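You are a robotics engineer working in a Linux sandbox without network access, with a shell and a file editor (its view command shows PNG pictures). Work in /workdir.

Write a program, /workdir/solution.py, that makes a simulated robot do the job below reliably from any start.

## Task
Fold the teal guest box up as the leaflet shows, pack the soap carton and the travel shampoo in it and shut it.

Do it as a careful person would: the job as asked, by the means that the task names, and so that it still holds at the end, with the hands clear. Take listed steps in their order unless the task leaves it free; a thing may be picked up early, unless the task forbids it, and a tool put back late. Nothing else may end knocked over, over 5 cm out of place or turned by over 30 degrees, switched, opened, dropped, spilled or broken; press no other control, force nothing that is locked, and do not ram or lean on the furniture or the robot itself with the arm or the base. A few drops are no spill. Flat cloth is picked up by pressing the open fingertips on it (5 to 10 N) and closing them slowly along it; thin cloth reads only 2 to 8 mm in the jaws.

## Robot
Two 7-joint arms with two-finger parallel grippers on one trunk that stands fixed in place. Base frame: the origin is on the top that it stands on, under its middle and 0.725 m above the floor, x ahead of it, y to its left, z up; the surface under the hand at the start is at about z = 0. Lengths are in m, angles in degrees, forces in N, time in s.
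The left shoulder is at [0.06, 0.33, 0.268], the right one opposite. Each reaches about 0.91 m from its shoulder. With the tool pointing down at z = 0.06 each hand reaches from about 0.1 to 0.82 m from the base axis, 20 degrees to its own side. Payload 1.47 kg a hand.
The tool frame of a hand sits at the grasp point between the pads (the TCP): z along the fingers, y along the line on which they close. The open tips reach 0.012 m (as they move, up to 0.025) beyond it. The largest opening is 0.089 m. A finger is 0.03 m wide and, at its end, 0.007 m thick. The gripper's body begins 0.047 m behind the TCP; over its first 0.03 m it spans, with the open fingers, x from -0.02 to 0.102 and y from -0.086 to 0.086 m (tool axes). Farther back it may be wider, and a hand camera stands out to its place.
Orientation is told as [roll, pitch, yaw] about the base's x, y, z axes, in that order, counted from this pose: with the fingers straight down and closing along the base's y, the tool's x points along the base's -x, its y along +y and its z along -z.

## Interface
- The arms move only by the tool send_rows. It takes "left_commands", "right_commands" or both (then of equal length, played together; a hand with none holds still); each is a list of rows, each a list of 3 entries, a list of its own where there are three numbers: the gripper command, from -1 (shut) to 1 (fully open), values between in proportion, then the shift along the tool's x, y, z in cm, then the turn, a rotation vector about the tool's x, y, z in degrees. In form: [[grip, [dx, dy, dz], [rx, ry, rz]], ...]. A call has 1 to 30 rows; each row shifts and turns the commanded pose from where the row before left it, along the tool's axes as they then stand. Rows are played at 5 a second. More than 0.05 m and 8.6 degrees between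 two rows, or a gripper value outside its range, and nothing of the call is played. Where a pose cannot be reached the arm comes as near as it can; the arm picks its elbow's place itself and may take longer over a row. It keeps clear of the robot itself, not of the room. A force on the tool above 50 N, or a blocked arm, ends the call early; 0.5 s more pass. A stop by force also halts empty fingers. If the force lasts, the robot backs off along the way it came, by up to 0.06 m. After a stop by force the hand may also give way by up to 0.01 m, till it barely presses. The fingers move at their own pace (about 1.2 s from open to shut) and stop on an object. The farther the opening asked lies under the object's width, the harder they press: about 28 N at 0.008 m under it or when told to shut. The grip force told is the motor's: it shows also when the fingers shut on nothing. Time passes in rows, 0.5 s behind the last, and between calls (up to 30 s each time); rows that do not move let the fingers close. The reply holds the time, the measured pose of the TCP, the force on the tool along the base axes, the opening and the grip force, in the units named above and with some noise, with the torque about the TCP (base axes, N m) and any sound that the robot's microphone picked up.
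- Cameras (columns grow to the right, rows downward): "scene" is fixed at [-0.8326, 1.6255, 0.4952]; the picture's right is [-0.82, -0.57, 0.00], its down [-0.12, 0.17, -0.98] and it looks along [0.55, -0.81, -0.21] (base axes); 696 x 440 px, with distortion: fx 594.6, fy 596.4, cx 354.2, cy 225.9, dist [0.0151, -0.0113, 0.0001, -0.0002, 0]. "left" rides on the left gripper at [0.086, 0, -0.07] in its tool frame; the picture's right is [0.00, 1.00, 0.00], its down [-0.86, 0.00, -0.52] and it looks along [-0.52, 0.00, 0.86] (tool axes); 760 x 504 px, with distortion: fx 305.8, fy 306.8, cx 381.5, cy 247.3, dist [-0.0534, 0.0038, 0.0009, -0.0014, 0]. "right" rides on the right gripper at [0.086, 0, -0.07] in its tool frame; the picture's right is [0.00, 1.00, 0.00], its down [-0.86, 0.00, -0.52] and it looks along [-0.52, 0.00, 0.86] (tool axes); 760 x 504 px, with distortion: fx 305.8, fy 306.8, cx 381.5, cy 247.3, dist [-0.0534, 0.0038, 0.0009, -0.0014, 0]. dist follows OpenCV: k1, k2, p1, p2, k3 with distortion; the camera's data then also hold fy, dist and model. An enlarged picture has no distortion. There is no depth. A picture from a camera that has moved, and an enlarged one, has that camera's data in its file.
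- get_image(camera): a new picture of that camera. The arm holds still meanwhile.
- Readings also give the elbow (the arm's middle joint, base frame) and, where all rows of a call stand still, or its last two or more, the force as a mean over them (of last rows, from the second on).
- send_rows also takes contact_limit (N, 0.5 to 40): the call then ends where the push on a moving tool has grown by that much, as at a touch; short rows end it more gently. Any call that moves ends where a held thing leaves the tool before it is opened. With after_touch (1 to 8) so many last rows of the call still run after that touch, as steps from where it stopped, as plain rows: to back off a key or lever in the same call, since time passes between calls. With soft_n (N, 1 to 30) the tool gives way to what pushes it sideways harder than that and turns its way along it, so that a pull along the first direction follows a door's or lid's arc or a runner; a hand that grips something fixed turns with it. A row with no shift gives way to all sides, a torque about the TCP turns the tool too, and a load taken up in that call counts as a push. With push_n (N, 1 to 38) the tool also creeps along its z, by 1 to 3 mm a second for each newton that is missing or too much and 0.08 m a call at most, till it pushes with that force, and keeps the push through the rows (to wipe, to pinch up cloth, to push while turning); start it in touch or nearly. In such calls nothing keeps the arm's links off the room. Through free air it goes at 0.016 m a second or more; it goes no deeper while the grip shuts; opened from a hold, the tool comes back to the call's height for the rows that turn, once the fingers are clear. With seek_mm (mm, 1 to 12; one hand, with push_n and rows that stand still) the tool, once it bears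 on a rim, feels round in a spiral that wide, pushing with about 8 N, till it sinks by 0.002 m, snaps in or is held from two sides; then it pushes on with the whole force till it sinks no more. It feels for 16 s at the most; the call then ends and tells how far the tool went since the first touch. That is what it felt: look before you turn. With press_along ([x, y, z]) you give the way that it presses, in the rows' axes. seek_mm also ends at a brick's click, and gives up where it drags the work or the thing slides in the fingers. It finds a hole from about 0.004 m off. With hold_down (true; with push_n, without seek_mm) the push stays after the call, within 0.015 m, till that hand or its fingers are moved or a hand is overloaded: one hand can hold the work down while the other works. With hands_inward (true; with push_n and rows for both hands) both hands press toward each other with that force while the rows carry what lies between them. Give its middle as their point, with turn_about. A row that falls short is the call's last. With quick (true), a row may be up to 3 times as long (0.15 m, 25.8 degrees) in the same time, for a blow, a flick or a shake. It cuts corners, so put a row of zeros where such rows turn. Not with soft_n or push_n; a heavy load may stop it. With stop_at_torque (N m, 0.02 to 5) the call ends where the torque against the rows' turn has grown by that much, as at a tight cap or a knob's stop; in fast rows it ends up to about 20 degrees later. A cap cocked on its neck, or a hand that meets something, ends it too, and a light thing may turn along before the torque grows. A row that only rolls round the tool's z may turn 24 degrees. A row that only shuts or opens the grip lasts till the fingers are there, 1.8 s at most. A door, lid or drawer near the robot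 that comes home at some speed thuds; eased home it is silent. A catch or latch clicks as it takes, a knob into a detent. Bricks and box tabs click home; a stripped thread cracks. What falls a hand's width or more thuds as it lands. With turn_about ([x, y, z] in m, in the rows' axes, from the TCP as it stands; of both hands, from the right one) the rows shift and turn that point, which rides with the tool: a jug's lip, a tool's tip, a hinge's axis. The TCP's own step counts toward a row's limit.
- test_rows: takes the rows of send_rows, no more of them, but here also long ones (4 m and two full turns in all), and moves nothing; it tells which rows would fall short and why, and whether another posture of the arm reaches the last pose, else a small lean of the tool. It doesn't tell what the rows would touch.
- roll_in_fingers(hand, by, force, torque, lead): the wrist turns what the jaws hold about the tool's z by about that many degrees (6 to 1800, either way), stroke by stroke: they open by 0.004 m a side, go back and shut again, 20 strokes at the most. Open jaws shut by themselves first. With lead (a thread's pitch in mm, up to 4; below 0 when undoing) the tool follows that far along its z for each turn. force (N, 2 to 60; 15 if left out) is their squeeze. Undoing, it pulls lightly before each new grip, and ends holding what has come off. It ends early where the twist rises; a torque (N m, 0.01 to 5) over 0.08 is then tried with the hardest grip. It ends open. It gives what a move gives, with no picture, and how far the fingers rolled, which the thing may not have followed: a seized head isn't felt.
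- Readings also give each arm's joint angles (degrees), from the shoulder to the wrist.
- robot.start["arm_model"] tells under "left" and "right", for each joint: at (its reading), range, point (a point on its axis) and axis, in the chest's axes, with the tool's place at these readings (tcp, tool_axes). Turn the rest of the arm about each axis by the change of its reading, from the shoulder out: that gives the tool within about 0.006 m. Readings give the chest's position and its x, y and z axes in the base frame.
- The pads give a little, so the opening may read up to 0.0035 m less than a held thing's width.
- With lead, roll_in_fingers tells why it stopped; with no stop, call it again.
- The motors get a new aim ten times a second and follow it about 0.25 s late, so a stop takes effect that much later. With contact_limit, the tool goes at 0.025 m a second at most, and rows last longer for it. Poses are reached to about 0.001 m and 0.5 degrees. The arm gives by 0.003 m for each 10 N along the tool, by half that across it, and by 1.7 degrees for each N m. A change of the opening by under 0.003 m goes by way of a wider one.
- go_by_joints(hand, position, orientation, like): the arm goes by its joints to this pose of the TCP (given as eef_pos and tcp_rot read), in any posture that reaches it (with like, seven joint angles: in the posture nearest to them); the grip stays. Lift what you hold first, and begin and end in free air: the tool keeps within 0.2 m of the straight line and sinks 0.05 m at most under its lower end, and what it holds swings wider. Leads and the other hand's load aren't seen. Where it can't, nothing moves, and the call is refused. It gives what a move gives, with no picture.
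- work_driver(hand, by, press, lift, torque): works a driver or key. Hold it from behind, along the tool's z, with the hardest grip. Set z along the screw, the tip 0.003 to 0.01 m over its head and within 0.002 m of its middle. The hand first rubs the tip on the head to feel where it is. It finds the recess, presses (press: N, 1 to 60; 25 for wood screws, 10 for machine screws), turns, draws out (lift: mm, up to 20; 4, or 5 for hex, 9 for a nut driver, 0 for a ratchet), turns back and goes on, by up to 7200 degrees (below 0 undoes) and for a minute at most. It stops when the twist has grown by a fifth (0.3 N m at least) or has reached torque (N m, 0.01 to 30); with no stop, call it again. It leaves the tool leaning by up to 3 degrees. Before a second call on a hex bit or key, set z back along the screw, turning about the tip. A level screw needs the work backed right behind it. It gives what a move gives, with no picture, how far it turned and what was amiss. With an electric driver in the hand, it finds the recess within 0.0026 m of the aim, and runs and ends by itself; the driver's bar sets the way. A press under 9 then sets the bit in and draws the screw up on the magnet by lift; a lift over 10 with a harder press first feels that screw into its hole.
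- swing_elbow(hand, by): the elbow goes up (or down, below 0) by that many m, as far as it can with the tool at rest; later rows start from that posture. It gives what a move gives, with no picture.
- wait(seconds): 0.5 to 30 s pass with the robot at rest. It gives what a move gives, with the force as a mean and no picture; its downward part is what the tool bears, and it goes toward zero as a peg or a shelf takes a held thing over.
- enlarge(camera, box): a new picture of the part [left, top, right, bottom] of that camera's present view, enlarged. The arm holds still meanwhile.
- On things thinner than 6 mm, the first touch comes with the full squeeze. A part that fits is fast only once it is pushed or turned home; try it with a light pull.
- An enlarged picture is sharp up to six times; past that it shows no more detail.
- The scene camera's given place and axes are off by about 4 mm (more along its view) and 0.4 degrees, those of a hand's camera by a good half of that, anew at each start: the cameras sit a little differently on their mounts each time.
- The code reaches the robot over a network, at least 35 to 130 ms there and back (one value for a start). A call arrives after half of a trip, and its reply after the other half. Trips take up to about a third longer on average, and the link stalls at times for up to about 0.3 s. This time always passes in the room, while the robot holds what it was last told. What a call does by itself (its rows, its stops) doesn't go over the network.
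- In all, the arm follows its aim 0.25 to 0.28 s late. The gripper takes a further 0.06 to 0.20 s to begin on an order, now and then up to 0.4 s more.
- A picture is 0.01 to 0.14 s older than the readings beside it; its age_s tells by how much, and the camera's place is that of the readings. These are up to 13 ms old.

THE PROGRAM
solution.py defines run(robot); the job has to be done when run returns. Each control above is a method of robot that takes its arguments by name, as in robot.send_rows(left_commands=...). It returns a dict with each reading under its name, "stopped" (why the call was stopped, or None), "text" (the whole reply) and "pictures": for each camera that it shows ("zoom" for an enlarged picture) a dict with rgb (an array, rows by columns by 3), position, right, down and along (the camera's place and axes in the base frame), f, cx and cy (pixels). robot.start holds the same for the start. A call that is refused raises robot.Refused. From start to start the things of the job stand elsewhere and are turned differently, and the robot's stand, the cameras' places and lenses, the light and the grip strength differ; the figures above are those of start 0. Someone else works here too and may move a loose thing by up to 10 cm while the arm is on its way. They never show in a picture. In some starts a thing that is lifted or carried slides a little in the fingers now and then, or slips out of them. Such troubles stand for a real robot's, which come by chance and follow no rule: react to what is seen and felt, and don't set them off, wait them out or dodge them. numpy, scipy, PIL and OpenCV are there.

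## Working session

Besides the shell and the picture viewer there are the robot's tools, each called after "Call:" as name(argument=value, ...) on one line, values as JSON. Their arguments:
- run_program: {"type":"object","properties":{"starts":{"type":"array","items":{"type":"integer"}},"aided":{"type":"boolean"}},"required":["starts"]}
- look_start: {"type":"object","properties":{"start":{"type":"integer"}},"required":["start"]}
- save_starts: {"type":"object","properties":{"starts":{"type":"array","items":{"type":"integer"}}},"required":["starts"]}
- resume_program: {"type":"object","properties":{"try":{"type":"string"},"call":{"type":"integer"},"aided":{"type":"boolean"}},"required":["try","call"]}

Start 0 reads:
clock: 0.0
left_eef_pos: [0.0684, 0.7306, 0.2872]
left_tcp_rot: [0.0, 0.0, 0.0]
left_ft_force: [-0.2, 0.6, 0.7]
left_ft_torque: [0.01, 0.0, 0.01]
left_gripper_width: 0.0887
left_gripper_force: 0.1
left_joint angles: [-86.8, -15.0, -1.8, 122.8, -0.5, 72.3, 91.6]
left_elbow: [0.0592, 0.3039, 0.5639]
right_eef_pos: [0.4595, 0.0552, 0.2628]
right_tcp_rot: [0.0, 0.0, 0.0]
right_ft_force: [0.3, 0.3, 0.4]
right_ft_torque: [-0.02, 0.01, -0.05]
right_gripper_width: 0.0888
right_gripper_force: 0.1
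right_joint angles: [40.1, 15.5, 4.5, 91.6, -1.3, 72.9, -135.2]
right_elbow: [0.1585, -0.2467, 0.5355]
chest position: [-0.0001, -0.0001, 0.2681]
chest axes: [[1.0, 0.0, 0.0], [0.0, 1.0, 0.0], [0.0, 0.0, 1.0]]
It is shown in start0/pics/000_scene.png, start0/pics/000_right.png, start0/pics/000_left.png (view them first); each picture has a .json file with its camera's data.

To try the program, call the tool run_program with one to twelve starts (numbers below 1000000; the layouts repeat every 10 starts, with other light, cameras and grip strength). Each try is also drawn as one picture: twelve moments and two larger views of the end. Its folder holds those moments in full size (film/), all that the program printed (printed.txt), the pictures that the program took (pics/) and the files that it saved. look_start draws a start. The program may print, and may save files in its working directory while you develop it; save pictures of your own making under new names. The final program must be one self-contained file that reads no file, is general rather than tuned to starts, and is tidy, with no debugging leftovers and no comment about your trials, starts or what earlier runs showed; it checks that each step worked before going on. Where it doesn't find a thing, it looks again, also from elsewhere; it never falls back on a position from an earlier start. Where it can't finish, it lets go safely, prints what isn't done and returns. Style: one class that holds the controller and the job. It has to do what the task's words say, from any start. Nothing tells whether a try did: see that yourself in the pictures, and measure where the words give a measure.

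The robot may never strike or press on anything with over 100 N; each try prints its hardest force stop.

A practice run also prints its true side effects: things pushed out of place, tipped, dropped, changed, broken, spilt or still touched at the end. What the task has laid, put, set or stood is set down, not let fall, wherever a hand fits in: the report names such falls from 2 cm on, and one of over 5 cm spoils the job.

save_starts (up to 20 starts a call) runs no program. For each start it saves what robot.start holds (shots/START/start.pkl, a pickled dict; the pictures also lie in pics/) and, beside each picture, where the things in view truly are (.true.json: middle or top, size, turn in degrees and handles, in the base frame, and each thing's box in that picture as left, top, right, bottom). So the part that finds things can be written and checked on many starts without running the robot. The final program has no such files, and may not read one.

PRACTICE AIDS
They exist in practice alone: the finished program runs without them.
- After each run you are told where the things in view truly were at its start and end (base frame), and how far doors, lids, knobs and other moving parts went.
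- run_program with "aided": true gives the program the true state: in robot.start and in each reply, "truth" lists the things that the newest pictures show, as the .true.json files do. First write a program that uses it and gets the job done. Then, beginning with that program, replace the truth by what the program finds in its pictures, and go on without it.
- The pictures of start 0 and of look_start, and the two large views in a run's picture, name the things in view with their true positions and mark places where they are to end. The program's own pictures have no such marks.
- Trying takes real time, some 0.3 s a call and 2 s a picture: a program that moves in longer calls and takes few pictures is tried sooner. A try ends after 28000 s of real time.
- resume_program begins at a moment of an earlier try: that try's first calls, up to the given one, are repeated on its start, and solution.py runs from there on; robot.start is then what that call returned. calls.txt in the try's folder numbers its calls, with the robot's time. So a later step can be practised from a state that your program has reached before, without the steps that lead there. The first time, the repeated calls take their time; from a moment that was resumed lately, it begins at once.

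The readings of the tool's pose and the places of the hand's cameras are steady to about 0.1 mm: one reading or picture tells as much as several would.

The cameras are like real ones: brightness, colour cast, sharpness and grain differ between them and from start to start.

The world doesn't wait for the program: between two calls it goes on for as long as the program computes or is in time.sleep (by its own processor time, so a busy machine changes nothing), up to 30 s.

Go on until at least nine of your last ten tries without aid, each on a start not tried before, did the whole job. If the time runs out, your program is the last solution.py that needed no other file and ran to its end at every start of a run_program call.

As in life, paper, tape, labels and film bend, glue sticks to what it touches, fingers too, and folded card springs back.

```bash
cd /workdir; ls -laR . | head -50; cat start0/pics/*.json; nproc; free -g; python3 -V
```

```text
.:
total 16
drwxr-xr-x  4 agent agent 4096 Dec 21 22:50 .
drwxr-xr-x 22 root  root  4096 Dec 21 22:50 ..
drwxr-xr-x  2 agent agent 4096 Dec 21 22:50 pics
drwxr-xr-x  3 agent agent 4096 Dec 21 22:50 start0

./pics:
total 8
drwxr-xr-x 2 agent agent 4096 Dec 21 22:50 .
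drwxr-xr-x 4 agent agent 4096 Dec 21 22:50 ..

./start0:
total 12
drwxr-xr-x 3 agent agent 4096 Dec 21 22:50 .
drwxr-xr-x 4 agent agent 4096 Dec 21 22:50 ..
drwxr-xr-x 2 agent agent 4096 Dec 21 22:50 pics

./start0/pics:
total 1236
drwxr-xr-x 2 agent agent   4096 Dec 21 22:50 .
drwxr-xr-x 3 agent agent   4096 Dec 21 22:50 ..
-rw-r--r-- 1 agent agent    273 Jan  1  1970 000_left.json
-rw-r--r-- 1 agent agent 441149 Jan  1  1970 000_left.png
-rw-r--r-- 1 agent agent    275 Jan  1  1970 000_right.json
-rw-r--r-- 1 agent agent 426931 Jan  1  1970 000_right.png
-rw-r--r-- 1 agent agent    275 Jan  1  1970 000_scene.json
-rw-r--r-- 1 agent agent 369267 Jan  1  1970 000_scene.png
{"position": [-0.0167, 0.7297, 0.3579], "right": [0.0007, 1.0, -0.0001], "down": [0.856, -0.0005, 0.517], "along": [0.517, -0.0005, -0.856], "f": 305.8, "cx": 381.5, "cy": 247.3, "fy": 306.8, "dist": [-0.0534, 0.0038, 0.0009, -0.0014, 0], "model": "radial", "age_s": 0.043}{"position": [0.373, 0.0546, 0.3328], "right": [0.0007, 1.0, -0.0001], "down": [0.8558, -0.0006, 0.5173], "along": [0.5173, -0.0005, -0.8558], "f": 305.8, "cx": 381.5, "cy": 247.3, "fy": 306.8, "dist": [-0.0534, 0.0038, 0.0009, -0.0014, 0], "model": "radial", "age_s": 0.031}{"position": [-0.8326, 1.6255, 0.4952], "right": [-0.825, -0.5651, 0.0], "down": [-0.1198, 0.1749, -0.9773], "along": [0.5523, -0.8063, -0.212], "f": 594.6, "cx": 354.2, "cy": 225.9, "fy": 596.4, "dist": [0.0151, -0.0113, 0.0001, -0.0002, 0], "model": "radial", "age_s": 0.1}2
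               total        used        free      shared  buff/cache   available
Mem:               3           0           3           0           0           3
Swap:              0           0           0
Python 3.13.15
```

View /workdir/start0/pics/000_scene.png

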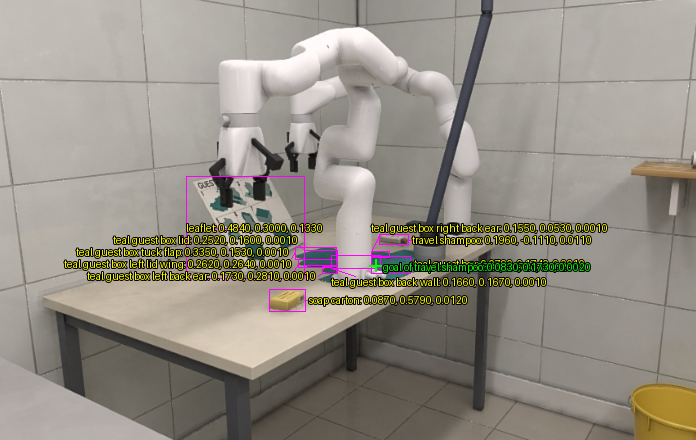

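View /workdir/start0/pics/000_right.png

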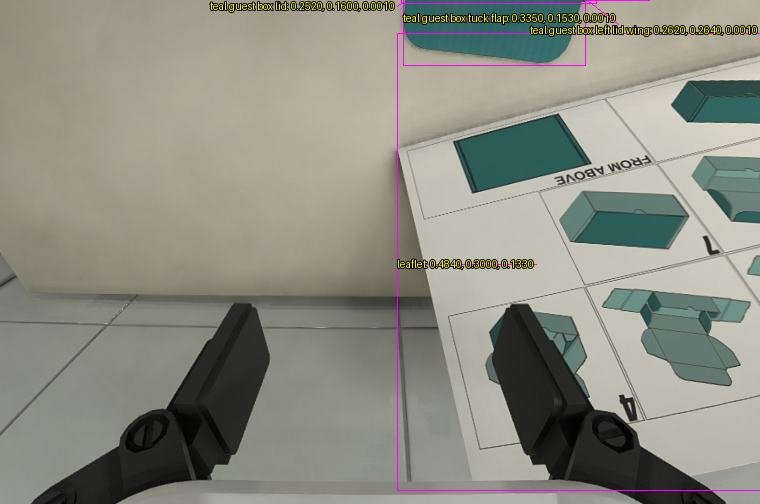

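View /workdir/start0/pics/000_left.png

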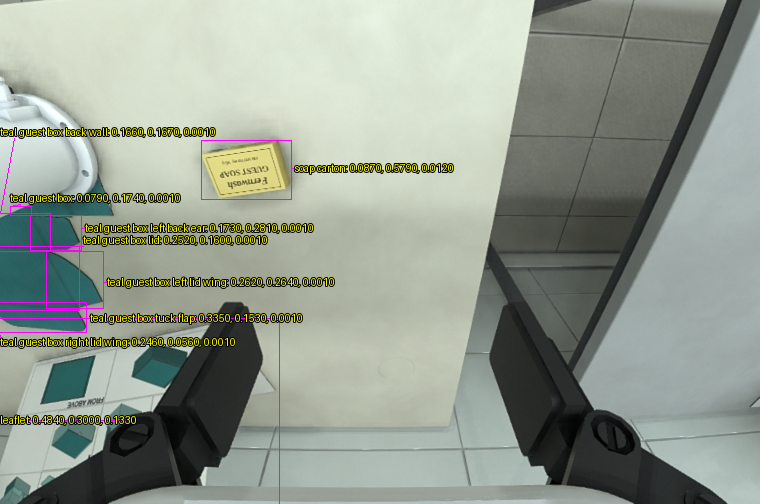

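Call:
save_starts(starts=[0,1,2,3,4,5,6,7,8,9])

```text
shots/0: start.pkl, pics/000_scene.true.json, pics/000_right.true.json, pics/000_left.true.json
shots/1: start.pkl, pics/000_scene.true.json, pics/000_right.true.json, pics/000_left.true.json
shots/2: start.pkl, pics/000_scene.true.json, pics/000_right.true.json, pics/000_left.true.json
shots/3: start.pkl, pics/000_scene.true.json, pics/000_right.true.json, pics/000_left.true.json
shots/4: start.pkl, pics/000_scene.true.json, pics/000_right.true.json, pics/000_left.true.json
shots/5: start.pkl, pics/000_scene.true.json, pics/000_right.true.json, pics/000_left.true.json
shots/6: start.pkl, pics/000_scene.true.json, pics/000_right.true.json, pics/000_left.true.json
shots/7: start.pkl, pics/000_scene.true.json, pics/000_right.true.json, pics/000_left.true.json
shots/8: start.pkl, pics/000_scene.true.json, pics/000_right.true.json, pics/000_left.true.json
shots/9: start.pkl, pics/000_scene.true.json, pics/000_right.true.json, pics/000_left.true.json
```

```bash
cd /workdir; ls shots/0/pics; python3 -c "
import json,pickle
for c in ['scene','right','left']:
    d=json.load(open(f'shots/0/pics/000_{c}.true.json'))
    print(c, type(d))
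    if isinstance(d,dict):
        for k,v in d.items():
            if isinstance(v,list):
                for x in v: print('  ',k,x)
            else: print(k,v)
    else:
        for x in d: print('  ',x)
s=pickle.load(open('shots/0/start.pkl','rb'))
for k,v in s.items():
    if k!='pictures': print(k,':',v)
for k,v in s['pictures'].items():
    print(k,{a:(b if a!='rgb' else b.shape) for a,b in v.items()})
"; pip list 2>/dev/null
```

```text
000_left.json
000_left.png
000_left.true.json
000_right.json
000_right.png
000_right.true.json
000_scene.json
000_scene.png
000_scene.true.json
scene <class 'dict'>
time_s 0.0
   things {'name': 'teal guest box', 'centre': [0.079, 0.174, 0.001], 'size': [0.181, 0.117, 0.002], 'yaw': -95.0, 'tilt': 0, 'foot_top_z': [0.0, 0.002], 'box': [371, 256, 410, 273]}
   things {'name': 'soap carton', 'centre': [0.087, 0.579, 0.012], 'size': [0.082, 0.052, 0.024], 'yaw': -83.0, 'tilt': 0, 'foot_top_z': [0.0, 0.024], 'box': [269, 289, 305, 311]}
   things {'name': 'teal guest box inside', 'top': [0.083, 0.173, 0.002], 'size': [0.142, 0.091], 'yaw': -95.0}
   things {'name': 'travel shampoo', 'centre': [0.196, -0.111, 0.011], 'size': [0.103, 0.042, 0.022], 'yaw': 179.0, 'tilt': 0, 'foot_top_z': [0.0, 0.022], 'box': [379, 234, 408, 244]}
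   things {'name': 'leaflet', 'centre': [0.484, 0.3, 0.133], 'size': [0.42, 0.193, 0.265], 'yaw': -74.0, 'tilt': 0, 'foot_top_z': [0.0, 0.265], 'box': [186, 176, 304, 278]}
   things {'name': 'teal guest box tuck flap', 'centre': [0.335, 0.153, 0.001], 'handles': [[0.353, 0.152, 0.001]], 'moves': 'turns', 'axis': [-0.08, -1.0, 0.0], 'pivot': [0.309, 0.155, 0.001], 'now': -0.0, 'shut_open': [90.0, 0.0], 'box': [295, 247, 336, 259]}
   things {'name': 'teal guest box right lid wing', 'centre': [0.246, 0.056, 0.001], 'handles': [[0.256, 0.035, 0.001]], 'moves': 'turns', 'axis': [-1.0, 0.08, 0.0], 'pivot': [0.245, 0.078, 0.001], 'now': 0.0, 'shut_open': [90.0, 0.0]}
   things {'name': 'teal guest box lid', 'centre': [0.252, 0.16, 0.001], 'moves': 'turns', 'axis': [-0.08, -1.0, 0.0], 'pivot': [0.195, 0.164, 0.001], 'now': -0.0, 'shut_open': [90.0, 0.0], 'box': [304, 250, 337, 265]}
   things {'name': 'teal guest box left lid wing', 'centre': [0.262, 0.264, 0.001], 'handles': [[0.276, 0.283, 0.001]], 'moves': 'turns', 'axis': [1.0, -0.08, 0.0], 'pivot': [0.258, 0.242, 0.001], 'now': 0.0, 'shut_open': [90.0, 0.0], 'box': [298, 259, 331, 267]}
   things {'name': 'teal guest box right back ear', 'centre': [0.155, 0.053, 0.001], 'handles': [[0.15, 0.033, 0.001]], 'moves': 'turns', 'axis': [-1.0, 0.08, 0.0], 'pivot': [0.159, 0.078, 0.001], 'now': 0.0, 'shut_open': [90.0, 0.0], 'box': [371, 251, 389, 257]}
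   things {'name': 'teal guest box back wall', 'centre': [0.166, 0.167, 0.001], 'moves': 'turns', 'axis': [-0.08, -1.0, 0.0], 'pivot': [0.137, 0.169, 0.001], 'now': -0.0, 'shut_open': [90.0, 0.0], 'box': [331, 255, 380, 268]}
   things {'name': 'teal guest box left back ear', 'centre': [0.173, 0.281, 0.001], 'handles': [[0.171, 0.302, 0.001]], 'moves': 'turns', 'axis': [1.0, -0.08, 0.0], 'pivot': [0.173, 0.255, 0.001], 'now': 0.0, 'shut_open': [90.0, 0.0], 'box': [322, 266, 337, 273]}
right <class 'dict'>
time_s 0.0
   things {'name': 'teal guest box', 'centre': [0.079, 0.174, 0.001], 'size': [0.181, 0.117, 0.002], 'yaw': -95.0, 'tilt': 0, 'foot_top_z': [0.0, 0.002]}
   things {'name': 'soap carton', 'centre': [0.087, 0.579, 0.012], 'size': [0.082, 0.052, 0.024], 'yaw': -83.0, 'tilt': 0, 'foot_top_z': [0.0, 0.024]}
   things {'name': 'teal guest box inside', 'top': [0.083, 0.173, 0.002], 'size': [0.142, 0.091], 'yaw': -95.0}
   things {'name': 'travel shampoo', 'centre': [0.196, -0.111, 0.011], 'size': [0.103, 0.042, 0.022], 'yaw': 179.0, 'tilt': 0, 'foot_top_z': [0.0, 0.022]}
   things {'name': 'leaflet', 'centre': [0.484, 0.3, 0.133], 'size': [0.42, 0.193, 0.265], 'yaw': -74.0, 'tilt': 0, 'foot_top_z': [0.0, 0.265], 'box': [397, 33, 770, 490]}
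   things {'name': 'teal guest box tuck flap', 'centre': [0.335, 0.153, 0.001], 'handles': [[0.353, 0.152, 0.001]], 'moves': 'turns', 'axis': [-0.08, -1.0, 0.0], 'pivot': [0.309, 0.155, 0.001], 'now': -0.0, 'shut_open': [90.0, 0.0], 'box': [403, -24, 585, 65]}
   things {'name': 'teal guest box right lid wing', 'centre': [0.246, 0.056, 0.001], 'handles': [[0.256, 0.035, 0.001]], 'moves': 'turns', 'axis': [-1.0, 0.08, 0.0], 'pivot': [0.245, 0.078, 0.001], 'now': 0.0, 'shut_open': [90.0, 0.0]}
   things {'name': 'teal guest box lid', 'centre': [0.252, 0.16, 0.001], 'moves': 'turns', 'axis': [-0.08, -1.0, 0.0], 'pivot': [0.195, 0.164, 0.001], 'now': -0.0, 'shut_open': [90.0, 0.0], 'box': [401, -33, 596, 3]}
   things {'name': 'teal guest box left lid wing', 'centre': [0.262, 0.264, 0.001], 'handles': [[0.276, 0.283, 0.001]], 'moves': 'turns', 'axis': [1.0, -0.08, 0.0], 'pivot': [0.258, 0.242, 0.001], 'now': 0.0, 'shut_open': [90.0, 0.0], 'box': [587, -25, 649, 0]}
   things {'name': 'teal guest box right back ear', 'centre': [0.155, 0.053, 0.001], 'handles': [[0.15, 0.033, 0.001]], 'moves': 'turns', 'axis': [-1.0, 0.08, 0.0], 'pivot': [0.159, 0.078, 0.001], 'now': 0.0, 'shut_open': [90.0, 0.0]}
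   things {'name': 'teal guest box back wall', 'centre': [0.166, 0.167, 0.001], 'moves': 'turns', 'axis': [-0.08, -1.0, 0.0], 'pivot': [0.137, 0.169, 0.001], 'now': -0.0, 'shut_open': [90.0, 0.0]}
   things {'name': 'teal guest box left back ear', 'centre': [0.173, 0.281, 0.001], 'handles': [[0.171, 0.302, 0.001]], 'moves': 'turns', 'axis': [1.0, -0.08, 0.0], 'pivot': [0.173, 0.255, 0.001], 'now': 0.0, 'shut_open': [90.0, 0.0]}
left <class 'dict'>
time_s 0.0
   things {'name': 'teal guest box', 'centre': [0.079, 0.174, 0.001], 'size': [0.181, 0.117, 0.002], 'yaw': -95.0, 'tilt': 0, 'foot_top_z': [0.0, 0.002], 'box': [10, 206, 31, 215]}
   things {'name': 'soap carton', 'centre': [0.087, 0.579, 0.012], 'size': [0.082, 0.052, 0.024], 'yaw': -83.0, 'tilt': 0, 'foot_top_z': [0.0, 0.024], 'box': [201, 140, 291, 199]}
   things {'name': 'teal guest box inside', 'top': [0.083, 0.173, 0.002], 'size': [0.142, 0.091], 'yaw': -95.0}
   things {'name': 'travel shampoo', 'centre': [0.196, -0.111, 0.011], 'size': [0.103, 0.042, 0.022], 'yaw': 179.0, 'tilt': 0, 'foot_top_z': [0.0, 0.022]}
   things {'name': 'leaflet', 'centre': [0.484, 0.3, 0.133], 'size': [0.42, 0.193, 0.265], 'yaw': -74.0, 'tilt': 0, 'foot_top_z': [0.0, 0.265], 'box': [-20, 318, 279, 528]}
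   things {'name': 'teal guest box tuck flap', 'centre': [0.335, 0.153, 0.001], 'handles': [[0.353, 0.152, 0.001]], 'moves': 'turns', 'axis': [-0.08, -1.0, 0.0], 'pivot': [0.309, 0.155, 0.001], 'now': -0.0, 'shut_open': [90.0, 0.0], 'box': [-11, 302, 86, 332]}
   things {'name': 'teal guest box right lid wing', 'centre': [0.246, 0.056, 0.001], 'handles': [[0.256, 0.035, 0.001]], 'moves': 'turns', 'axis': [-1.0, 0.08, 0.0], 'pivot': [0.245, 0.078, 0.001], 'now': 0.0, 'shut_open': [90.0, 0.0], 'box': [-21, 292, -15, 300]}
   things {'name': 'teal guest box lid', 'centre': [0.252, 0.16, 0.001], 'moves': 'turns', 'axis': [-0.08, -1.0, 0.0], 'pivot': [0.195, 0.164, 0.001], 'now': -0.0, 'shut_open': [90.0, 0.0], 'box': [-21, 246, 79, 310]}
   things {'name': 'teal guest box left lid wing', 'centre': [0.262, 0.264, 0.001], 'handles': [[0.276, 0.283, 0.001]], 'moves': 'turns', 'axis': [1.0, -0.08, 0.0], 'pivot': [0.258, 0.242, 0.001], 'now': 0.0, 'shut_open': [90.0, 0.0], 'box': [46, 251, 103, 308]}
   things {'name': 'teal guest box right back ear', 'centre': [0.155, 0.053, 0.001], 'handles': [[0.15, 0.033, 0.001]], 'moves': 'turns', 'axis': [-1.0, 0.08, 0.0], 'pivot': [0.159, 0.078, 0.001], 'now': 0.0, 'shut_open': [90.0, 0.0]}
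   things {'name': 'teal guest box back wall', 'centre': [0.166, 0.167, 0.001], 'moves': 'turns', 'axis': [-0.08, -1.0, 0.0], 'pivot': [0.137, 0.169, 0.001], 'now': -0.0, 'shut_open': [90.0, 0.0], 'box': [-21, 213, 50, 251]}
   things {'name': 'teal guest box left back ear', 'centre': [0.173, 0.281, 0.001], 'handles': [[0.171, 0.302, 0.001]], 'moves': 'turns', 'axis': [1.0, -0.08, 0.0], 'pivot': [0.173, 0.255, 0.001], 'now': 0.0, 'shut_open': [90.0, 0.0], 'box': [30, 215, 81, 250]}
stopped : None
text : clock: 0.0
left_eef_pos: [0.0684, 0.7306, 0.2872]
left_tcp_rot: [0.0, 0.0, 0.0]
left_ft_force: [-0.2, 0.6, 0.7]
left_ft_torque: [0.01, 0.0, 0.01]
left_gripper_width: 0.0887
left_gripper_force: 0.1
left_joint angles: [-86.8, -15.0, -1.8, 122.8, -0.5, 72.3, 91.6]
left_elbow: [0.0592, 0.3039, 0.5639]
right_eef_pos: [0.4595, 0.0552, 0.2628]
right_tcp_rot: [0.0, 0.0, 0.0]
right_ft_force: [0.3, 0.3, 0.4]
right_ft_torque: [-0.02, 0.01, -0.05]
right_gripper_width: 0.0888
right_gripper_force: 0.1
right_joint angles: [40.1, 15.5, 4.5, 91.6, -1.3, 72.9, -135.2]
right_elbow: [0.1585, -0.2467, 0.5355]
chest position: [-0.0001, -0.0001, 0.2681]
chest axes: [[1.0, 0.0, 0.0], [0.0, 1.0, 0.0], [0.0, 0.0, 1.0]]
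clock : 0.0
left_eef_pos : [0.0684, 0.7306, 0.2872]
left_tcp_rot : [0.0, 0.0, 0.0]
left_ft_force : [-0.2, 0.6, 0.7]
left_ft_torque : [0.01, 0.0, 0.01]
left_gripper_width : 0.0887
left_gripper_force : 0.1
left_joint angles : [-86.8, -15.0, -1.8, 122.8, -0.5, 72.3, 91.6]
left_elbow : [0.0592, 0.3039, 0.5639]
right_eef_pos : [0.4595, 0.0552, 0.2628]
right_tcp_rot : [0.0, 0.0, 0.0]
right_ft_force : [0.3, 0.3, 0.4]
right_ft_torque : [-0.02, 0.01, -0.05]
right_gripper_width : 0.0888
right_gripper_force : 0.1
right_joint angles : [40.1, 15.5, 4.5, 91.6, -1.3, 72.9, -135.2]
right_elbow : [0.1585, -0.2467, 0.5355]
chest position : [-0.0001, -0.0001, 0.2681]
chest axes : [[1.0, 0.0, 0.0], [0.0, 1.0, 0.0], [0.0, 0.0, 1.0]]
arm_model : {'left': {'at': [-86.8, -15.05, -1.79, 122.76, -0.49, 72.27, 91.62], 'range': [[-175.0, 175.0], [-116.0, 118.0], [-175.0, 175.0], [-3.0, 181.0], [-175.0, 175.0], [-95.0, 178.0], [-175.0, 175.0]], 'point': [[0.06, 0.33, 0.0], [0.06, 0.33, 0.0], [0.0558, 0.254, 0.283], [0.0569, 0.3047, 0.2966], [0.0662, 0.6544, 0.2662], [0.0662, 0.6544, 0.2662], [0.0683, 0.7304, 0.1692]], 'axis': [[0.0, 0.0, -1.0], [-0.9984, 0.0558, 0.0], [0.0145, 0.2592, -0.9657], [-0.9996, 0.0257, -0.0081], [-0.027, -0.9522, 0.3044], [-0.9996, 0.0283, 0.0], [0.0, -0.0001, 1.0]], 'slides': [False, False, False, False, False, False, False], 'tcp': [0.0684, 0.7304, 0.0194], 'tool_axes': [[-1.0, 0.0001, 0.0], [0.0001, 1.0, 0.0001], [0.0, 0.0001, -1.0]]}, 'right': {'at': [40.06, 15.52, 4.54, 91.64, -1.27, 72.89, -135.19], 'range': [[-175.0, 175.0], [-116.0, 118.0], [-175.0, 175.0], [-3.0, 181.0], [-175.0, 175.0], [-95.0, 178.0], [-175.0, 175.0]], 'point': [[0.06, -0.33, 0.0], [0.06, -0.33, 0.0], [0.12, -0.2795, 0.2823], [0.1559, -0.2439, 0.2683], [0.4055, 0.0017, 0.2416], [0.4055, 0.0017,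 0.2416], [0.4595, 0.0552, 0.1446]], 'axis': [[0.0, 0.0, 1.0], [-0.6436, 0.7653, 0.0], [0.2048, 0.1723, 0.9635], [-0.7, 0.7138, 0.0212], [0.678, 0.6736, -0.2943], [-0.7048, 0.7094, 0.0], [0.0, 0.0, -1.0]], 'slides': [False, False, False, False, False, False, False], 'tcp': [0.4595, 0.0552, -0.0052], 'tool_axes': [[-1.0, 0.0, 0.0], [0.0, 1.0, 0.0], [0.0, 0.0, -1.0]]}}
scene {'position': array([-0.8326,  1.6255,  0.4952]), 'right': array([-0.825 , -0.5651,  0.    ]), 'down': array([-0.1198,  0.1749, -0.9773]), 'along': array([ 0.5523, -0.8063, -0.212 ]), 'f': 594.6, 'cx': 354.2, 'cy': 225.9, 'fy': 596.4, 'dist': array([ 0.0151, -0.0113,  0.0001, -0.0002,  0.    ]), 'model': 'radial', 'age_s': 0.1, 'rgb': (440, 696, 3)}
right {'position': array([0.373 , 0.0546, 0.3328]), 'right': array([ 7.e-04,  1.e+00, -1.e-04]), 'down': array([ 8.558e-01, -6.000e-04,  5.173e-01]), 'along': array([ 5.173e-01, -5.000e-04, -8.558e-01]), 'f': 305.8, 'cx': 381.5, 'cy': 247.3, 'fy': 306.8, 'dist': array([-0.0534,  0.0038,  0.0009, -0.0014,  0.    ]), 'model': 'radial', 'age_s': 0.031, 'rgb': (504, 760, 3)}
left {'position': array([-0.0167,  0.7297,  0.3579]), 'right': array([ 7.e-04,  1.e+00, -1.e-04]), 'down': array([ 8.56e-01, -5.00e-04,  5.17e-01]), 'along': array([ 5.17e-01, -5.00e-04, -8.56e-01]), 'f': 305.8, 'cx': 381.5, 'cy': 247.3, 'fy': 306.8, 'dist': array([-0.0534,  0.0038,  0.0009, -0.0014,  0.    ]), 'model': 'radial', 'age_s': 0.043, 'rgb': (504, 760, 3)}
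```

```bash
cd /workdir; python3 -c "
import json,pickle
from PIL import Image
import numpy as np
for i in range(10):
    s=pickle.load(open(f'shots/{i}/start.pkl','rb'))
    print('==',i,s['left_eef_pos'],s['left_tcp_rot'],s['right_eef_pos'],s['right_tcp_rot'],s['pictures']['scene']['position'], s['chest position'])
    seen={}
    for c in ['scene','right','left']:
        d=json.load(open(f'shots/{i}/pics/000_{c}.true.json'))
        for x in d['things']:
            seen[x['name']]=x
    for n,x in seen.items():
        if 'moves' in x: 
            if i==0 or n.endswith('lid') or 'front' in n: print('     ',n,x['centre'],x['pivot'])
        else: print('   ',n,x.get('centre',x.get('top')),x['size'],x['yaw'])
for c in ['scene','left','right']:
    ims=[pickle.load(open(f'shots/{i}/start.pkl','rb'))['pictures'][c]['rgb'] for i in range(10)]
    import cv2
    ims=[cv2.resize(m,(600,390),interpolation=cv2.INTER_AREA) for m in ims]+[np.zeros((390,600,3),np.uint8)]*2
    Image.fromarray(np.vstack([np.hstack(ims[r*3:r*3+3]) for r in range(4)])).save(f'/tmp/all_{c}.png')
"
```

```text
== 0 [0.0684, 0.7306, 0.2872] [0.0, 0.0, 0.0] [0.4595, 0.0552, 0.2628] [0.0, 0.0, 0.0] [-0.8326  1.6255  0.4952] [-0.0001, -0.0001, 0.2681]
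    teal guest box [0.079, 0.174, 0.001] [0.181, 0.117, 0.002] -95.0
    soap carton [0.087, 0.579, 0.012] [0.082, 0.052, 0.024] -83.0
    teal guest box inside [0.083, 0.173, 0.002] [0.142, 0.091] -95.0
    travel shampoo [0.196, -0.111, 0.011] [0.103, 0.042, 0.022] 179.0
    leaflet [0.484, 0.3, 0.133] [0.42, 0.193, 0.265] -74.0
      teal guest box tuck flap [0.335, 0.153, 0.001] [0.309, 0.155, 0.001]
      teal guest box right lid wing [0.246, 0.056, 0.001] [0.245, 0.078, 0.001]
      teal guest box lid [0.252, 0.16, 0.001] [0.195, 0.164, 0.001]
      teal guest box left lid wing [0.262, 0.264, 0.001] [0.258, 0.242, 0.001]
      teal guest box right back ear [0.155, 0.053, 0.001] [0.159, 0.078, 0.001]
      teal guest box back wall [0.166, 0.167, 0.001] [0.137, 0.169, 0.001]
      teal guest box left back ear [0.173, 0.281, 0.001] [0.173, 0.255, 0.001]
== 1 [0.0684, 0.7304, 0.341] [0.0, 0.0, 0.0] [0.4564, 0.0767, 0.2725] [0.0, 0.0, 0.0] [ 0.6852 -0.8234  0.4745] [-0.0, -0.0, 0.2679]
    teal guest box [0.199, 0.208, 0.001] [0.181, 0.117, 0.002] 73.0
    soap carton [0.16, -0.071, 0.012] [0.082, 0.052, 0.024] 161.0
    teal guest box inside [0.195, 0.209, 0.002] [0.142, 0.091] 73.0
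    travel shampoo [0.102, 0.669, 0.011] [0.103, 0.042, 0.022] 112.0
      teal guest box front wall [0.282, 0.182, 0.001] [0.254, 0.191, 0.001]
      teal guest box left front ear [0.246, 0.074, 0.001] [0.256, 0.098, 0.001]
      teal guest box right front ear [0.315, 0.292, 0.001] [0.309, 0.266, 0.001]
== 2 [0.0687, 0.7305, 0.3361] [0.0, 0.0, 0.0] [0.4558, 0.0806, 0.2344] [0.0, 0.0, -0.1] [ 1.0614 -0.4621  1.4147] [0.0, 0.0001, 0.268]
    teal guest box [0.145, 0.098, 0.001] [0.181, 0.117, 0.002] 108.0
    soap carton [0.165, -0.169, 0.012] [0.082, 0.052, 0.024] -92.0
    teal guest box inside [0.141, 0.097, 0.002] [0.142, 0.091] 108.0
    travel shampoo [0.163, 0.458, 0.011] [0.103, 0.042, 0.022] -7.0
      teal guest box left front ear [0.262, 0.016, 0.001] [0.256, 0.041, 0.001]
      teal guest box front wall [0.227, 0.125, 0.001] [0.2, 0.116, 0.001]
      teal guest box right front ear [0.191, 0.233, 0.001] [0.201, 0.209, 0.001]
== 3 [0.4551, -0.0839, 0.3007] [0.0, 0.0, 0.0] [0.0681, -0.7302, 0.3409] [0.0, 0.0, 0.0] [-0.1111 -0.0239  0.7797] [-0.0001, -0.0001, 0.2681]
    teal guest box [0.128, -0.163, 0.001] [0.181, 0.117, 0.002] -92.0
    soap carton [0.096, 0.171, 0.012] [0.082, 0.052, 0.024] 100.0
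    teal guest box inside [0.132, -0.163, 0.002] [0.142, 0.091] -92.0
    travel shampoo [0.166, -0.51, 0.011] [0.103, 0.042, 0.022] -158.0
    leaflet [0.517, -0.159, 0.133] [0.42, 0.193, 0.265] -93.0
      teal guest box lid [0.301, -0.17, 0.001] [0.244, -0.168, 0.001]
== 4 [0.1205, 0.7258, 0.3172] [0.0, 0.0, 0.0] [0.4593, -0.0571, 0.2415] [0.0, 0.0, 0.0] [-0.0374 -0.3621  0.9974] [-0.0001, -0.0001, 0.2682]
    teal guest box [0.18, 0.03, 0.001] [0.181, 0.117, 0.002] 27.0
    soap carton [0.208, 0.438, 0.012] [0.082, 0.052, 0.024] -126.0
    teal guest box inside [0.178, 0.033, 0.002] [0.142, 0.091] 27.0
      teal guest box right front ear [0.32, 0.004, 0.001] [0.298, -0.009, 0.001]
      teal guest box front wall [0.219, -0.048, 0.001] [0.206, -0.023, 0.001]
    leaflet [0.454, 0.299, 0.133] [0.42, 0.193, 0.265] -80.0
      teal guest box left front ear [0.116, -0.098, 0.001] [0.14, -0.089, 0.001]
== 5 [0.3902, -0.032, 0.3094] [0.0, 0.0, 0.0] [0.068, -0.7304, 0.342] [0.0, 0.0, 0.0] [ 0.6588 -1.1953  0.9338] [-0.0001, 0.0001, 0.2679]
    teal guest box [0.153, -0.119, 0.001] [0.181, 0.117, 0.002] -97.0
    soap carton [0.199, -0.556, 0.012] [0.082, 0.052, 0.024] -81.0
    teal guest box inside [0.157, -0.12, 0.002] [0.142, 0.091] -97.0
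    travel shampoo [0.109, 0.173, 0.011] [0.103, 0.042, 0.022] 95.0
      teal guest box lid [0.325, -0.142, 0.001] [0.268, -0.134, 0.001]
      teal guest box left front ear [0.082, 0.005, 0.001] [0.077, -0.02, 0.001]
== 6 [0.4619, -0.0266, 0.329] [0.0, 0.0, 0.0] [0.0683, -0.7302, 0.3342] [0.0, 0.0, 0.0] [-0.0916  0.2999  0.9538] [0.0001, -0.0, 0.2683]
    teal guest box [0.191, -0.068, 0.001] [0.181, 0.117, 0.002] 137.0
    soap carton [0.174, 0.212, 0.012] [0.082, 0.052, 0.024] 38.0
    teal guest box inside [0.188, -0.071, 0.002] [0.142, 0.091] 137.0
    travel shampoo [0.064, -0.527, 0.011] [0.103, 0.042, 0.022] 125.0
    leaflet [0.515, -0.14, 0.133] [0.42, 0.193, 0.265] -94.0
      teal guest box left front ear [0.333, -0.082, 0.001] [0.315, -0.063, 0.001]
      teal guest box front wall [0.25, -0.004, 0.001] [0.23, -0.025, 0.001]
== 7 [0.3437, 0.1877, 0.341] [0.0, 0.0, 0.0] [0.364, -0.1449, 0.3347] [0.0, 0.0, -0.1] [ 0.571  -0.4942  0.8032] [-0.0, 0.0, 0.2681]
    teal guest box [0.161, -0.031, 0.001] [0.181, 0.117, 0.002] 97.0
    soap carton [0.205, -0.251, 0.014] [0.082, 0.052, 0.024] 101.0
    teal guest box inside [0.157, -0.031, 0.002] [0.142, 0.091] 97.0
    travel shampoo [0.242, 0.413, 0.011] [0.103, 0.042, 0.022] 156.0
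      teal guest box left front ear [0.26, -0.134, 0.001] [0.259, -0.109, 0.001]
      teal guest box right front ear [0.233, 0.093, 0.001] [0.238, 0.067, 0.001]
      teal guest box front wall [0.248, -0.021, 0.001] [0.219, -0.024, 0.001]
== 8 [0.3877, -0.055, 0.2781] [0.0, 0.0, 0.0] [0.0683, -0.7304, 0.3386] [0.0, 0.0, 0.0] [-0.2592  0.271   0.9279] [0.0001, 0.0, 0.268]
    teal guest box [0.112, -0.145, 0.001] [0.181, 0.117, 0.002] -95.0
    soap carton [0.235, 0.243, 0.012] [0.082, 0.052, 0.024] -8.0
    teal guest box inside [0.116, -0.146, 0.002] [0.142, 0.091] -95.0
    travel shampoo [0.197, -0.367, 0.011] [0.103, 0.042, 0.022] 52.0
    leaflet [0.514, -0.021, 0.133] [0.42, 0.193, 0.265] -83.0
      teal guest box lid [0.285, -0.161, 0.001] [0.228, -0.156, 0.001]
== 9 [0.1864, 0.7101, 0.252] [0.0, 0.0, 0.0] [0.4538, 0.0904, 0.2373] [0.0, 0.0, 0.0] [0.2896 0.0888 1.0745] [-0.0001, -0.0001, 0.268]
    teal guest box [0.213, 0.253, 0.001] [0.181, 0.117, 0.002] 62.0
    soap carton [0.031, -0.117, 0.012] [0.082, 0.052, 0.024] -87.0
    teal guest box inside [0.21, 0.255, 0.002] [0.142, 0.091] 62.0
    travel shampoo [0.007, 0.611, 0.011] [0.103, 0.042, 0.022] 127.0
      teal guest box front wall [0.29, 0.212, 0.001] [0.265, 0.226, 0.001]
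      teal guest box left front ear [0.235, 0.112, 0.001] [0.249, 0.134, 0.001]
      teal guest box right front ear [0.343, 0.313, 0.001] [0.333, 0.29, 0.001]
```

View /tmp/all_scene.png

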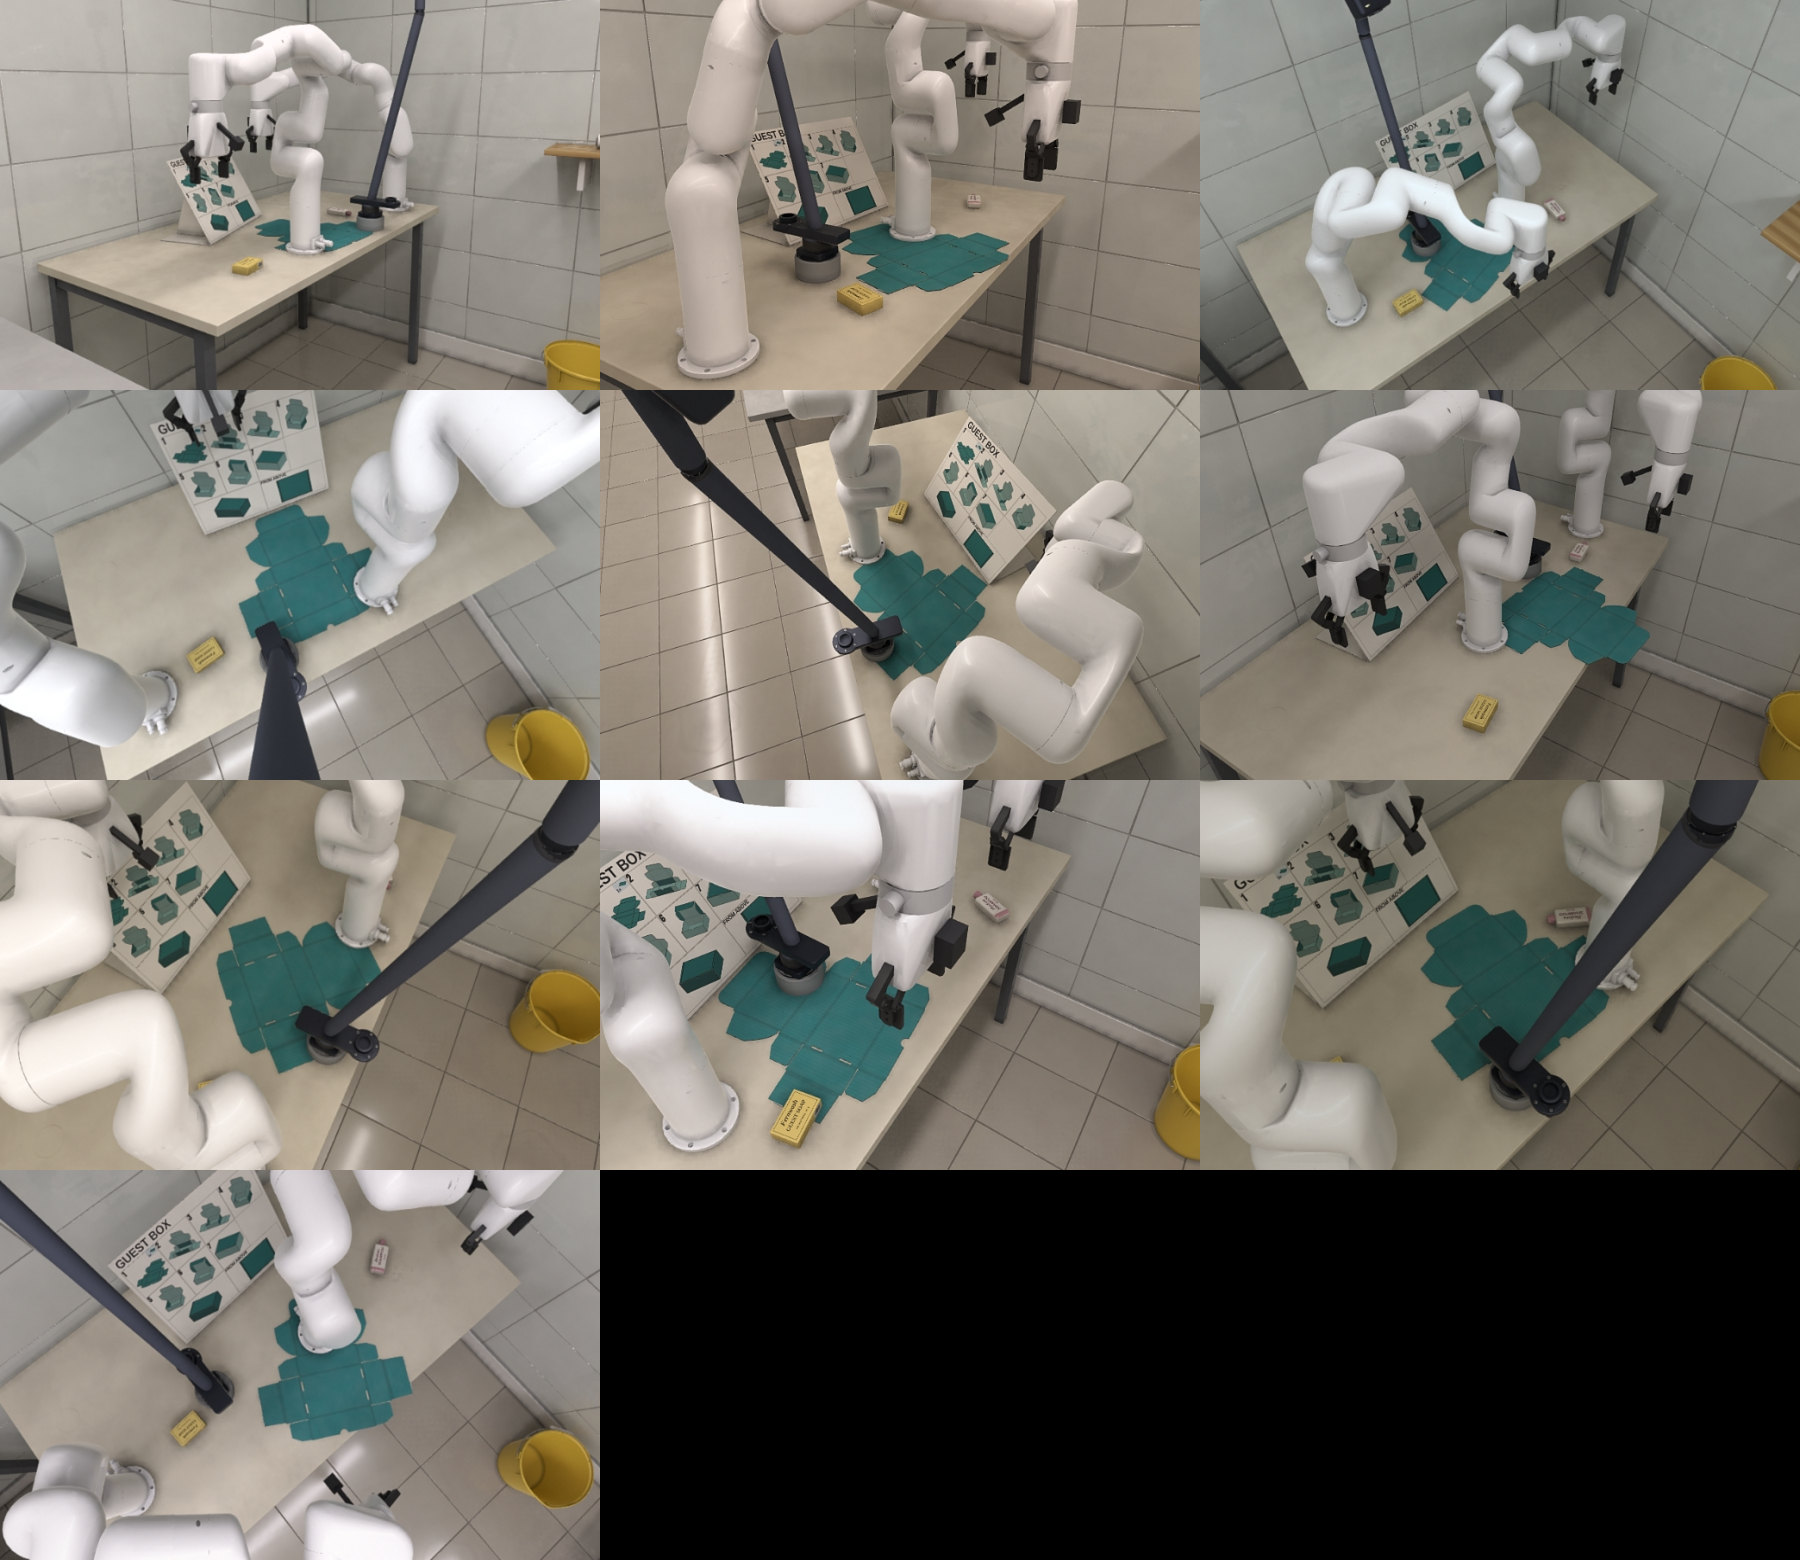

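```bash
cd /workdir; cat > solution.py <<'EOF'
import numpy as np
from PIL import Image
def run(robot):
    print([m for m in dir(robot) if not m.startswith('_')])
    t=robot.start.get('truth')
    print(t)
    r=robot.enlarge(camera='scene', box=[160,0,390,170])
    print(r['text'])
    for b in ([170,0,280,80],[260,0,380,80],[180,60,290,160],[270,40,390,140]):
        r=robot.enlarge(camera='scene', box=b)
    r=robot.enlarge(camera='scene', box=[260,120,460,290])
EOF
```

```text
(no output)
```

Call:
run_program(starts=[3], aided=true)

```text
start 3: the program ran to its end; ended at 1 s after 6 calls; force stops 0; side effects: none; picture: runs/002_start3/film.png
truly, at the start (base frame, m): teal guest box middle [0.128, -0.163, 0.001], turned -92.0 degrees; soap carton middle [0.096, 0.171, 0.012], turned 100.0 degrees; teal guest box inside top [0.132, -0.163, 0.002], turned -92.0 degrees; travel shampoo middle [0.166, -0.51, 0.011], turned -158.0 degrees; leaflet middle [0.517, -0.159, 0.133], turned -93.0 degrees; teal guest box tuck flap middle [0.385, -0.173, 0.001], turned to -0.0 degrees (shut 90.0, open 0.0); teal guest box left lid wing middle [0.307, -0.066, 0.001], turned to 0.0 degrees (shut 90.0, open 0.0); teal guest box lid middle [0.301, -0.17, 0.001], turned to -0.0 degrees (shut 90.0, open 0.0); teal guest box left back ear middle [0.218, -0.052, 0.001], turned to 0.0 degrees (shut 90.0, open 0.0); teal guest box right lid wing middle [0.299, -0.274, 0.001], turned to 0.0 degrees (shut 90.0, open 0.0); teal guest box back wall middle [0.215, -0.167, 0.001], turned to -0.0 degrees (shut 90.0, open 0.0); teal guest box right back ear middle [0.209, -0.281, 0.001], turned to 0.0 degrees (shut 90.0, open 0.0); teal guest box left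 outer wall middle [0.132, -0.043, 0.001], turned to -0.0 degrees (shut 90.0, open 0.0); teal guest box left wall top middle [0.134, -0.012, 0.001], turned to 0.0 degrees (shut 90.0, open 0.0)
truly, at the end (base frame, m): teal guest box middle [0.128, -0.163, 0.001], turned -92.0 degrees; soap carton middle [0.096, 0.171, 0.012], turned 100.0 degrees; teal guest box inside top [0.132, -0.163, 0.002], turned -92.0 degrees; travel shampoo middle [0.166, -0.51, 0.011], turned -158.0 degrees; leaflet middle [0.517, -0.159, 0.133], turned -93.0 degrees; teal guest box tuck flap middle [0.385, -0.173, 0.001], turned to -0.0 degrees (shut 90.0, open 0.0); teal guest box left lid wing middle [0.307, -0.066, 0.001], turned to 0.0 degrees (shut 90.0, open 0.0); teal guest box lid middle [0.301, -0.17, 0.001], turned to -0.0 degrees (shut 90.0, open 0.0); teal guest box left back ear middle [0.218, -0.052, 0.001], turned to 0.0 degrees (shut 90.0, open 0.0); teal guest box right lid wing middle [0.299, -0.274, 0.001], turned to 0.0 degrees (shut 90.0, open 0.0); teal guest box back wall middle [0.215, -0.167, 0.001], turned to -0.0 degrees (shut 90.0, open 0.0); teal guest box right back ear middle [0.209, -0.281, 0.001], turned to 0.0 degrees (shut 90.0, open 0.0); teal guest box left outer wall middle [0.132, -0.043, 0.001], turned to -0.0 degrees (shut 90.0, open 0.0); teal guest box left wall top middle [0.134, -0.012, 0.001], turned to 0.0 degrees (shut 90.0, open 0.0)
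truly, parts that move: teal guest box tuck flap turns from 90 (shut) to 0 (open) degrees: -0 at the start, -0 to -0 on the way, -0 at the end; teal guest box left lid wing turns from 90 (shut) to 0 (open) degrees: 0 at the start, 0 to 0 on the way, 0 at the end; teal guest box lid turns from 90 (shut) to 0 (open) degrees: -0 at the start, -0 to -0 on the way, -0 at the end; teal guest box left back ear turns from 90 (shut) to 0 (open) degrees: 0 at the start, 0 to 0 on the way, 0 at the end; teal guest box right lid wing turns from 90 (shut) to 0 (open) degrees: 0 at the start, 0 to 0 on the way, 0 at the end; teal guest box back wall turns from 90 (shut) to 0 (open) degrees: -0 at the start, -0 to -0 on the way, -0 at the end; teal guest box right back ear turns from 90 (shut) to 0 (open) degrees: 0 at the start, 0 to 0 on the way, 0 at the end; teal guest box left outer wall turns from 90 (shut) to 0 (open) degrees: -0 at the start, -0 to -0 on the way, -0 at the end
z': [0.0, 0.002]}, {'name': 'soap carton', 'centre': [0.096, 0.171, 0.012], 'size': [0.082, 0.052, 0.024], 'yaw': 100.0, 'tilt': 0, 'foot_top_z': [0.0, 0.024]}, {'name': 'teal guest box inside', 'top': [0.132, -0.163, 0.002], 'size': [0.142, 0.091], 'yaw': -92.0}, {'name': 'travel shampoo', 'centre': [0.166, -0.51, 0.011], 'size': [0.103, 0.042, 0.022], 'yaw': -158.0, 'tilt': 0, 'foot_top_z': [0.0, 0.022]}, {'name': 'leaflet', 'centre': [0.517, -0.159, 0.133], 'size': [0.42, 0.193, 0.265], 'yaw': -93.0, 'tilt': 0, 'foot_top_z': [0.0, 0.265]}, {'name': 'teal guest box tuck flap', 'centre': [0.385, -0.173, 0.001], 'handles': [[0.403, -0.174, 0.001]], 'moves': 'turns', 'axis': [-0.04, -1.0, 0.0], 'pivot': [0.359, -0.172, 0.001], 'now': -0.0, 'shut_open': [90.0, 0.0]}, {'name': 'teal guest box left lid wing',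 'centre': [0.307, -0.066, 0.001], 'handles': [[0.321, -0.046, 0.001]], 'moves': 'turns', 'axis': [1.0, -0.04, 0.0], 'pivot': [0.304, -0.088, 0.001], 'now': 0.0, 'shut_open': [90.0, 0.0]}, {'name': 'teal guest box lid', 'centre': [0.301, -0.17, 0.001], 'moves': 'turns', 'axis': [-0.04, -1.0, 0.0], 'pivot': [0.244, -0.168, 0.001], 'now': -0.0, 'shut_open': [90.0, 0.0]}, {'name': 'teal guest box left back ear', 'centre': [0.218, -0.052, 0.001], 'handles': [[0.215, -0.032, 0.001]], 'moves': 'turns', 'axis': [1.0, -0.04, 0.0], 'pivot': [0.219, -0.078, 0.001], 'now': 0.0, 'shut_open': [90.0, 0.0]}, {'name': 'teal guest box right lid wing', 'centre': [0.299, -0.274, 0.001], 'handles': [[0.311, -0.295, 0.001]], 'moves': 'turns', 'axis': [-1.0, 0.04, 0.0], 'pivot': [0.297, -0.252, 0.001], 'now': 0.0, 'shut_open': [90.0, 0.0]}, {'name': 'teal guest box back wall', 'centre': [0.215, -0.167, 0.001], 'moves': 'turns', 'axis': [-0.04, -1.0, 0.0], 'pivot': [0.186, -0.165, 0.001], 'now': -0.0, 'shut_open': [90.0, 0.0]}, {'name': 'teal guest box right back ear', 'centre': [0.209, -0.281, 0.001], 'handles': [[0.204, -0.301, 0.001]], 'moves': 'turns', 'axis': [-1.0, 0.04, 0.0], 'pivot': [0.212, -0.255, 0.001], 'now': 0.0, 'shut_open': [90.0, 0.0]}, {'name': 'teal guest box left outer wall', 'centre': [0.132, -0.043, 0.001], 'moves': 'turns', 'axis': [1.0, -0.04, 0.0], 'pivot': [0.131, -0.072, 0.001], 'now': -0.0, 'shut_open': [90.0, 0.0]}, {'name': 'teal guest box left wall top', 'centre': [0.134, -0.012, 0.001], 'moves': 'turns', 'axis': [1.0, -0.04, 0.0], 'pivot': [0.133, -0.014, 0.001], 'now': 0.0, 'shut_open': [90.0, 0.0]}]
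2.61 times; it has an f, cx and cy of its own
```

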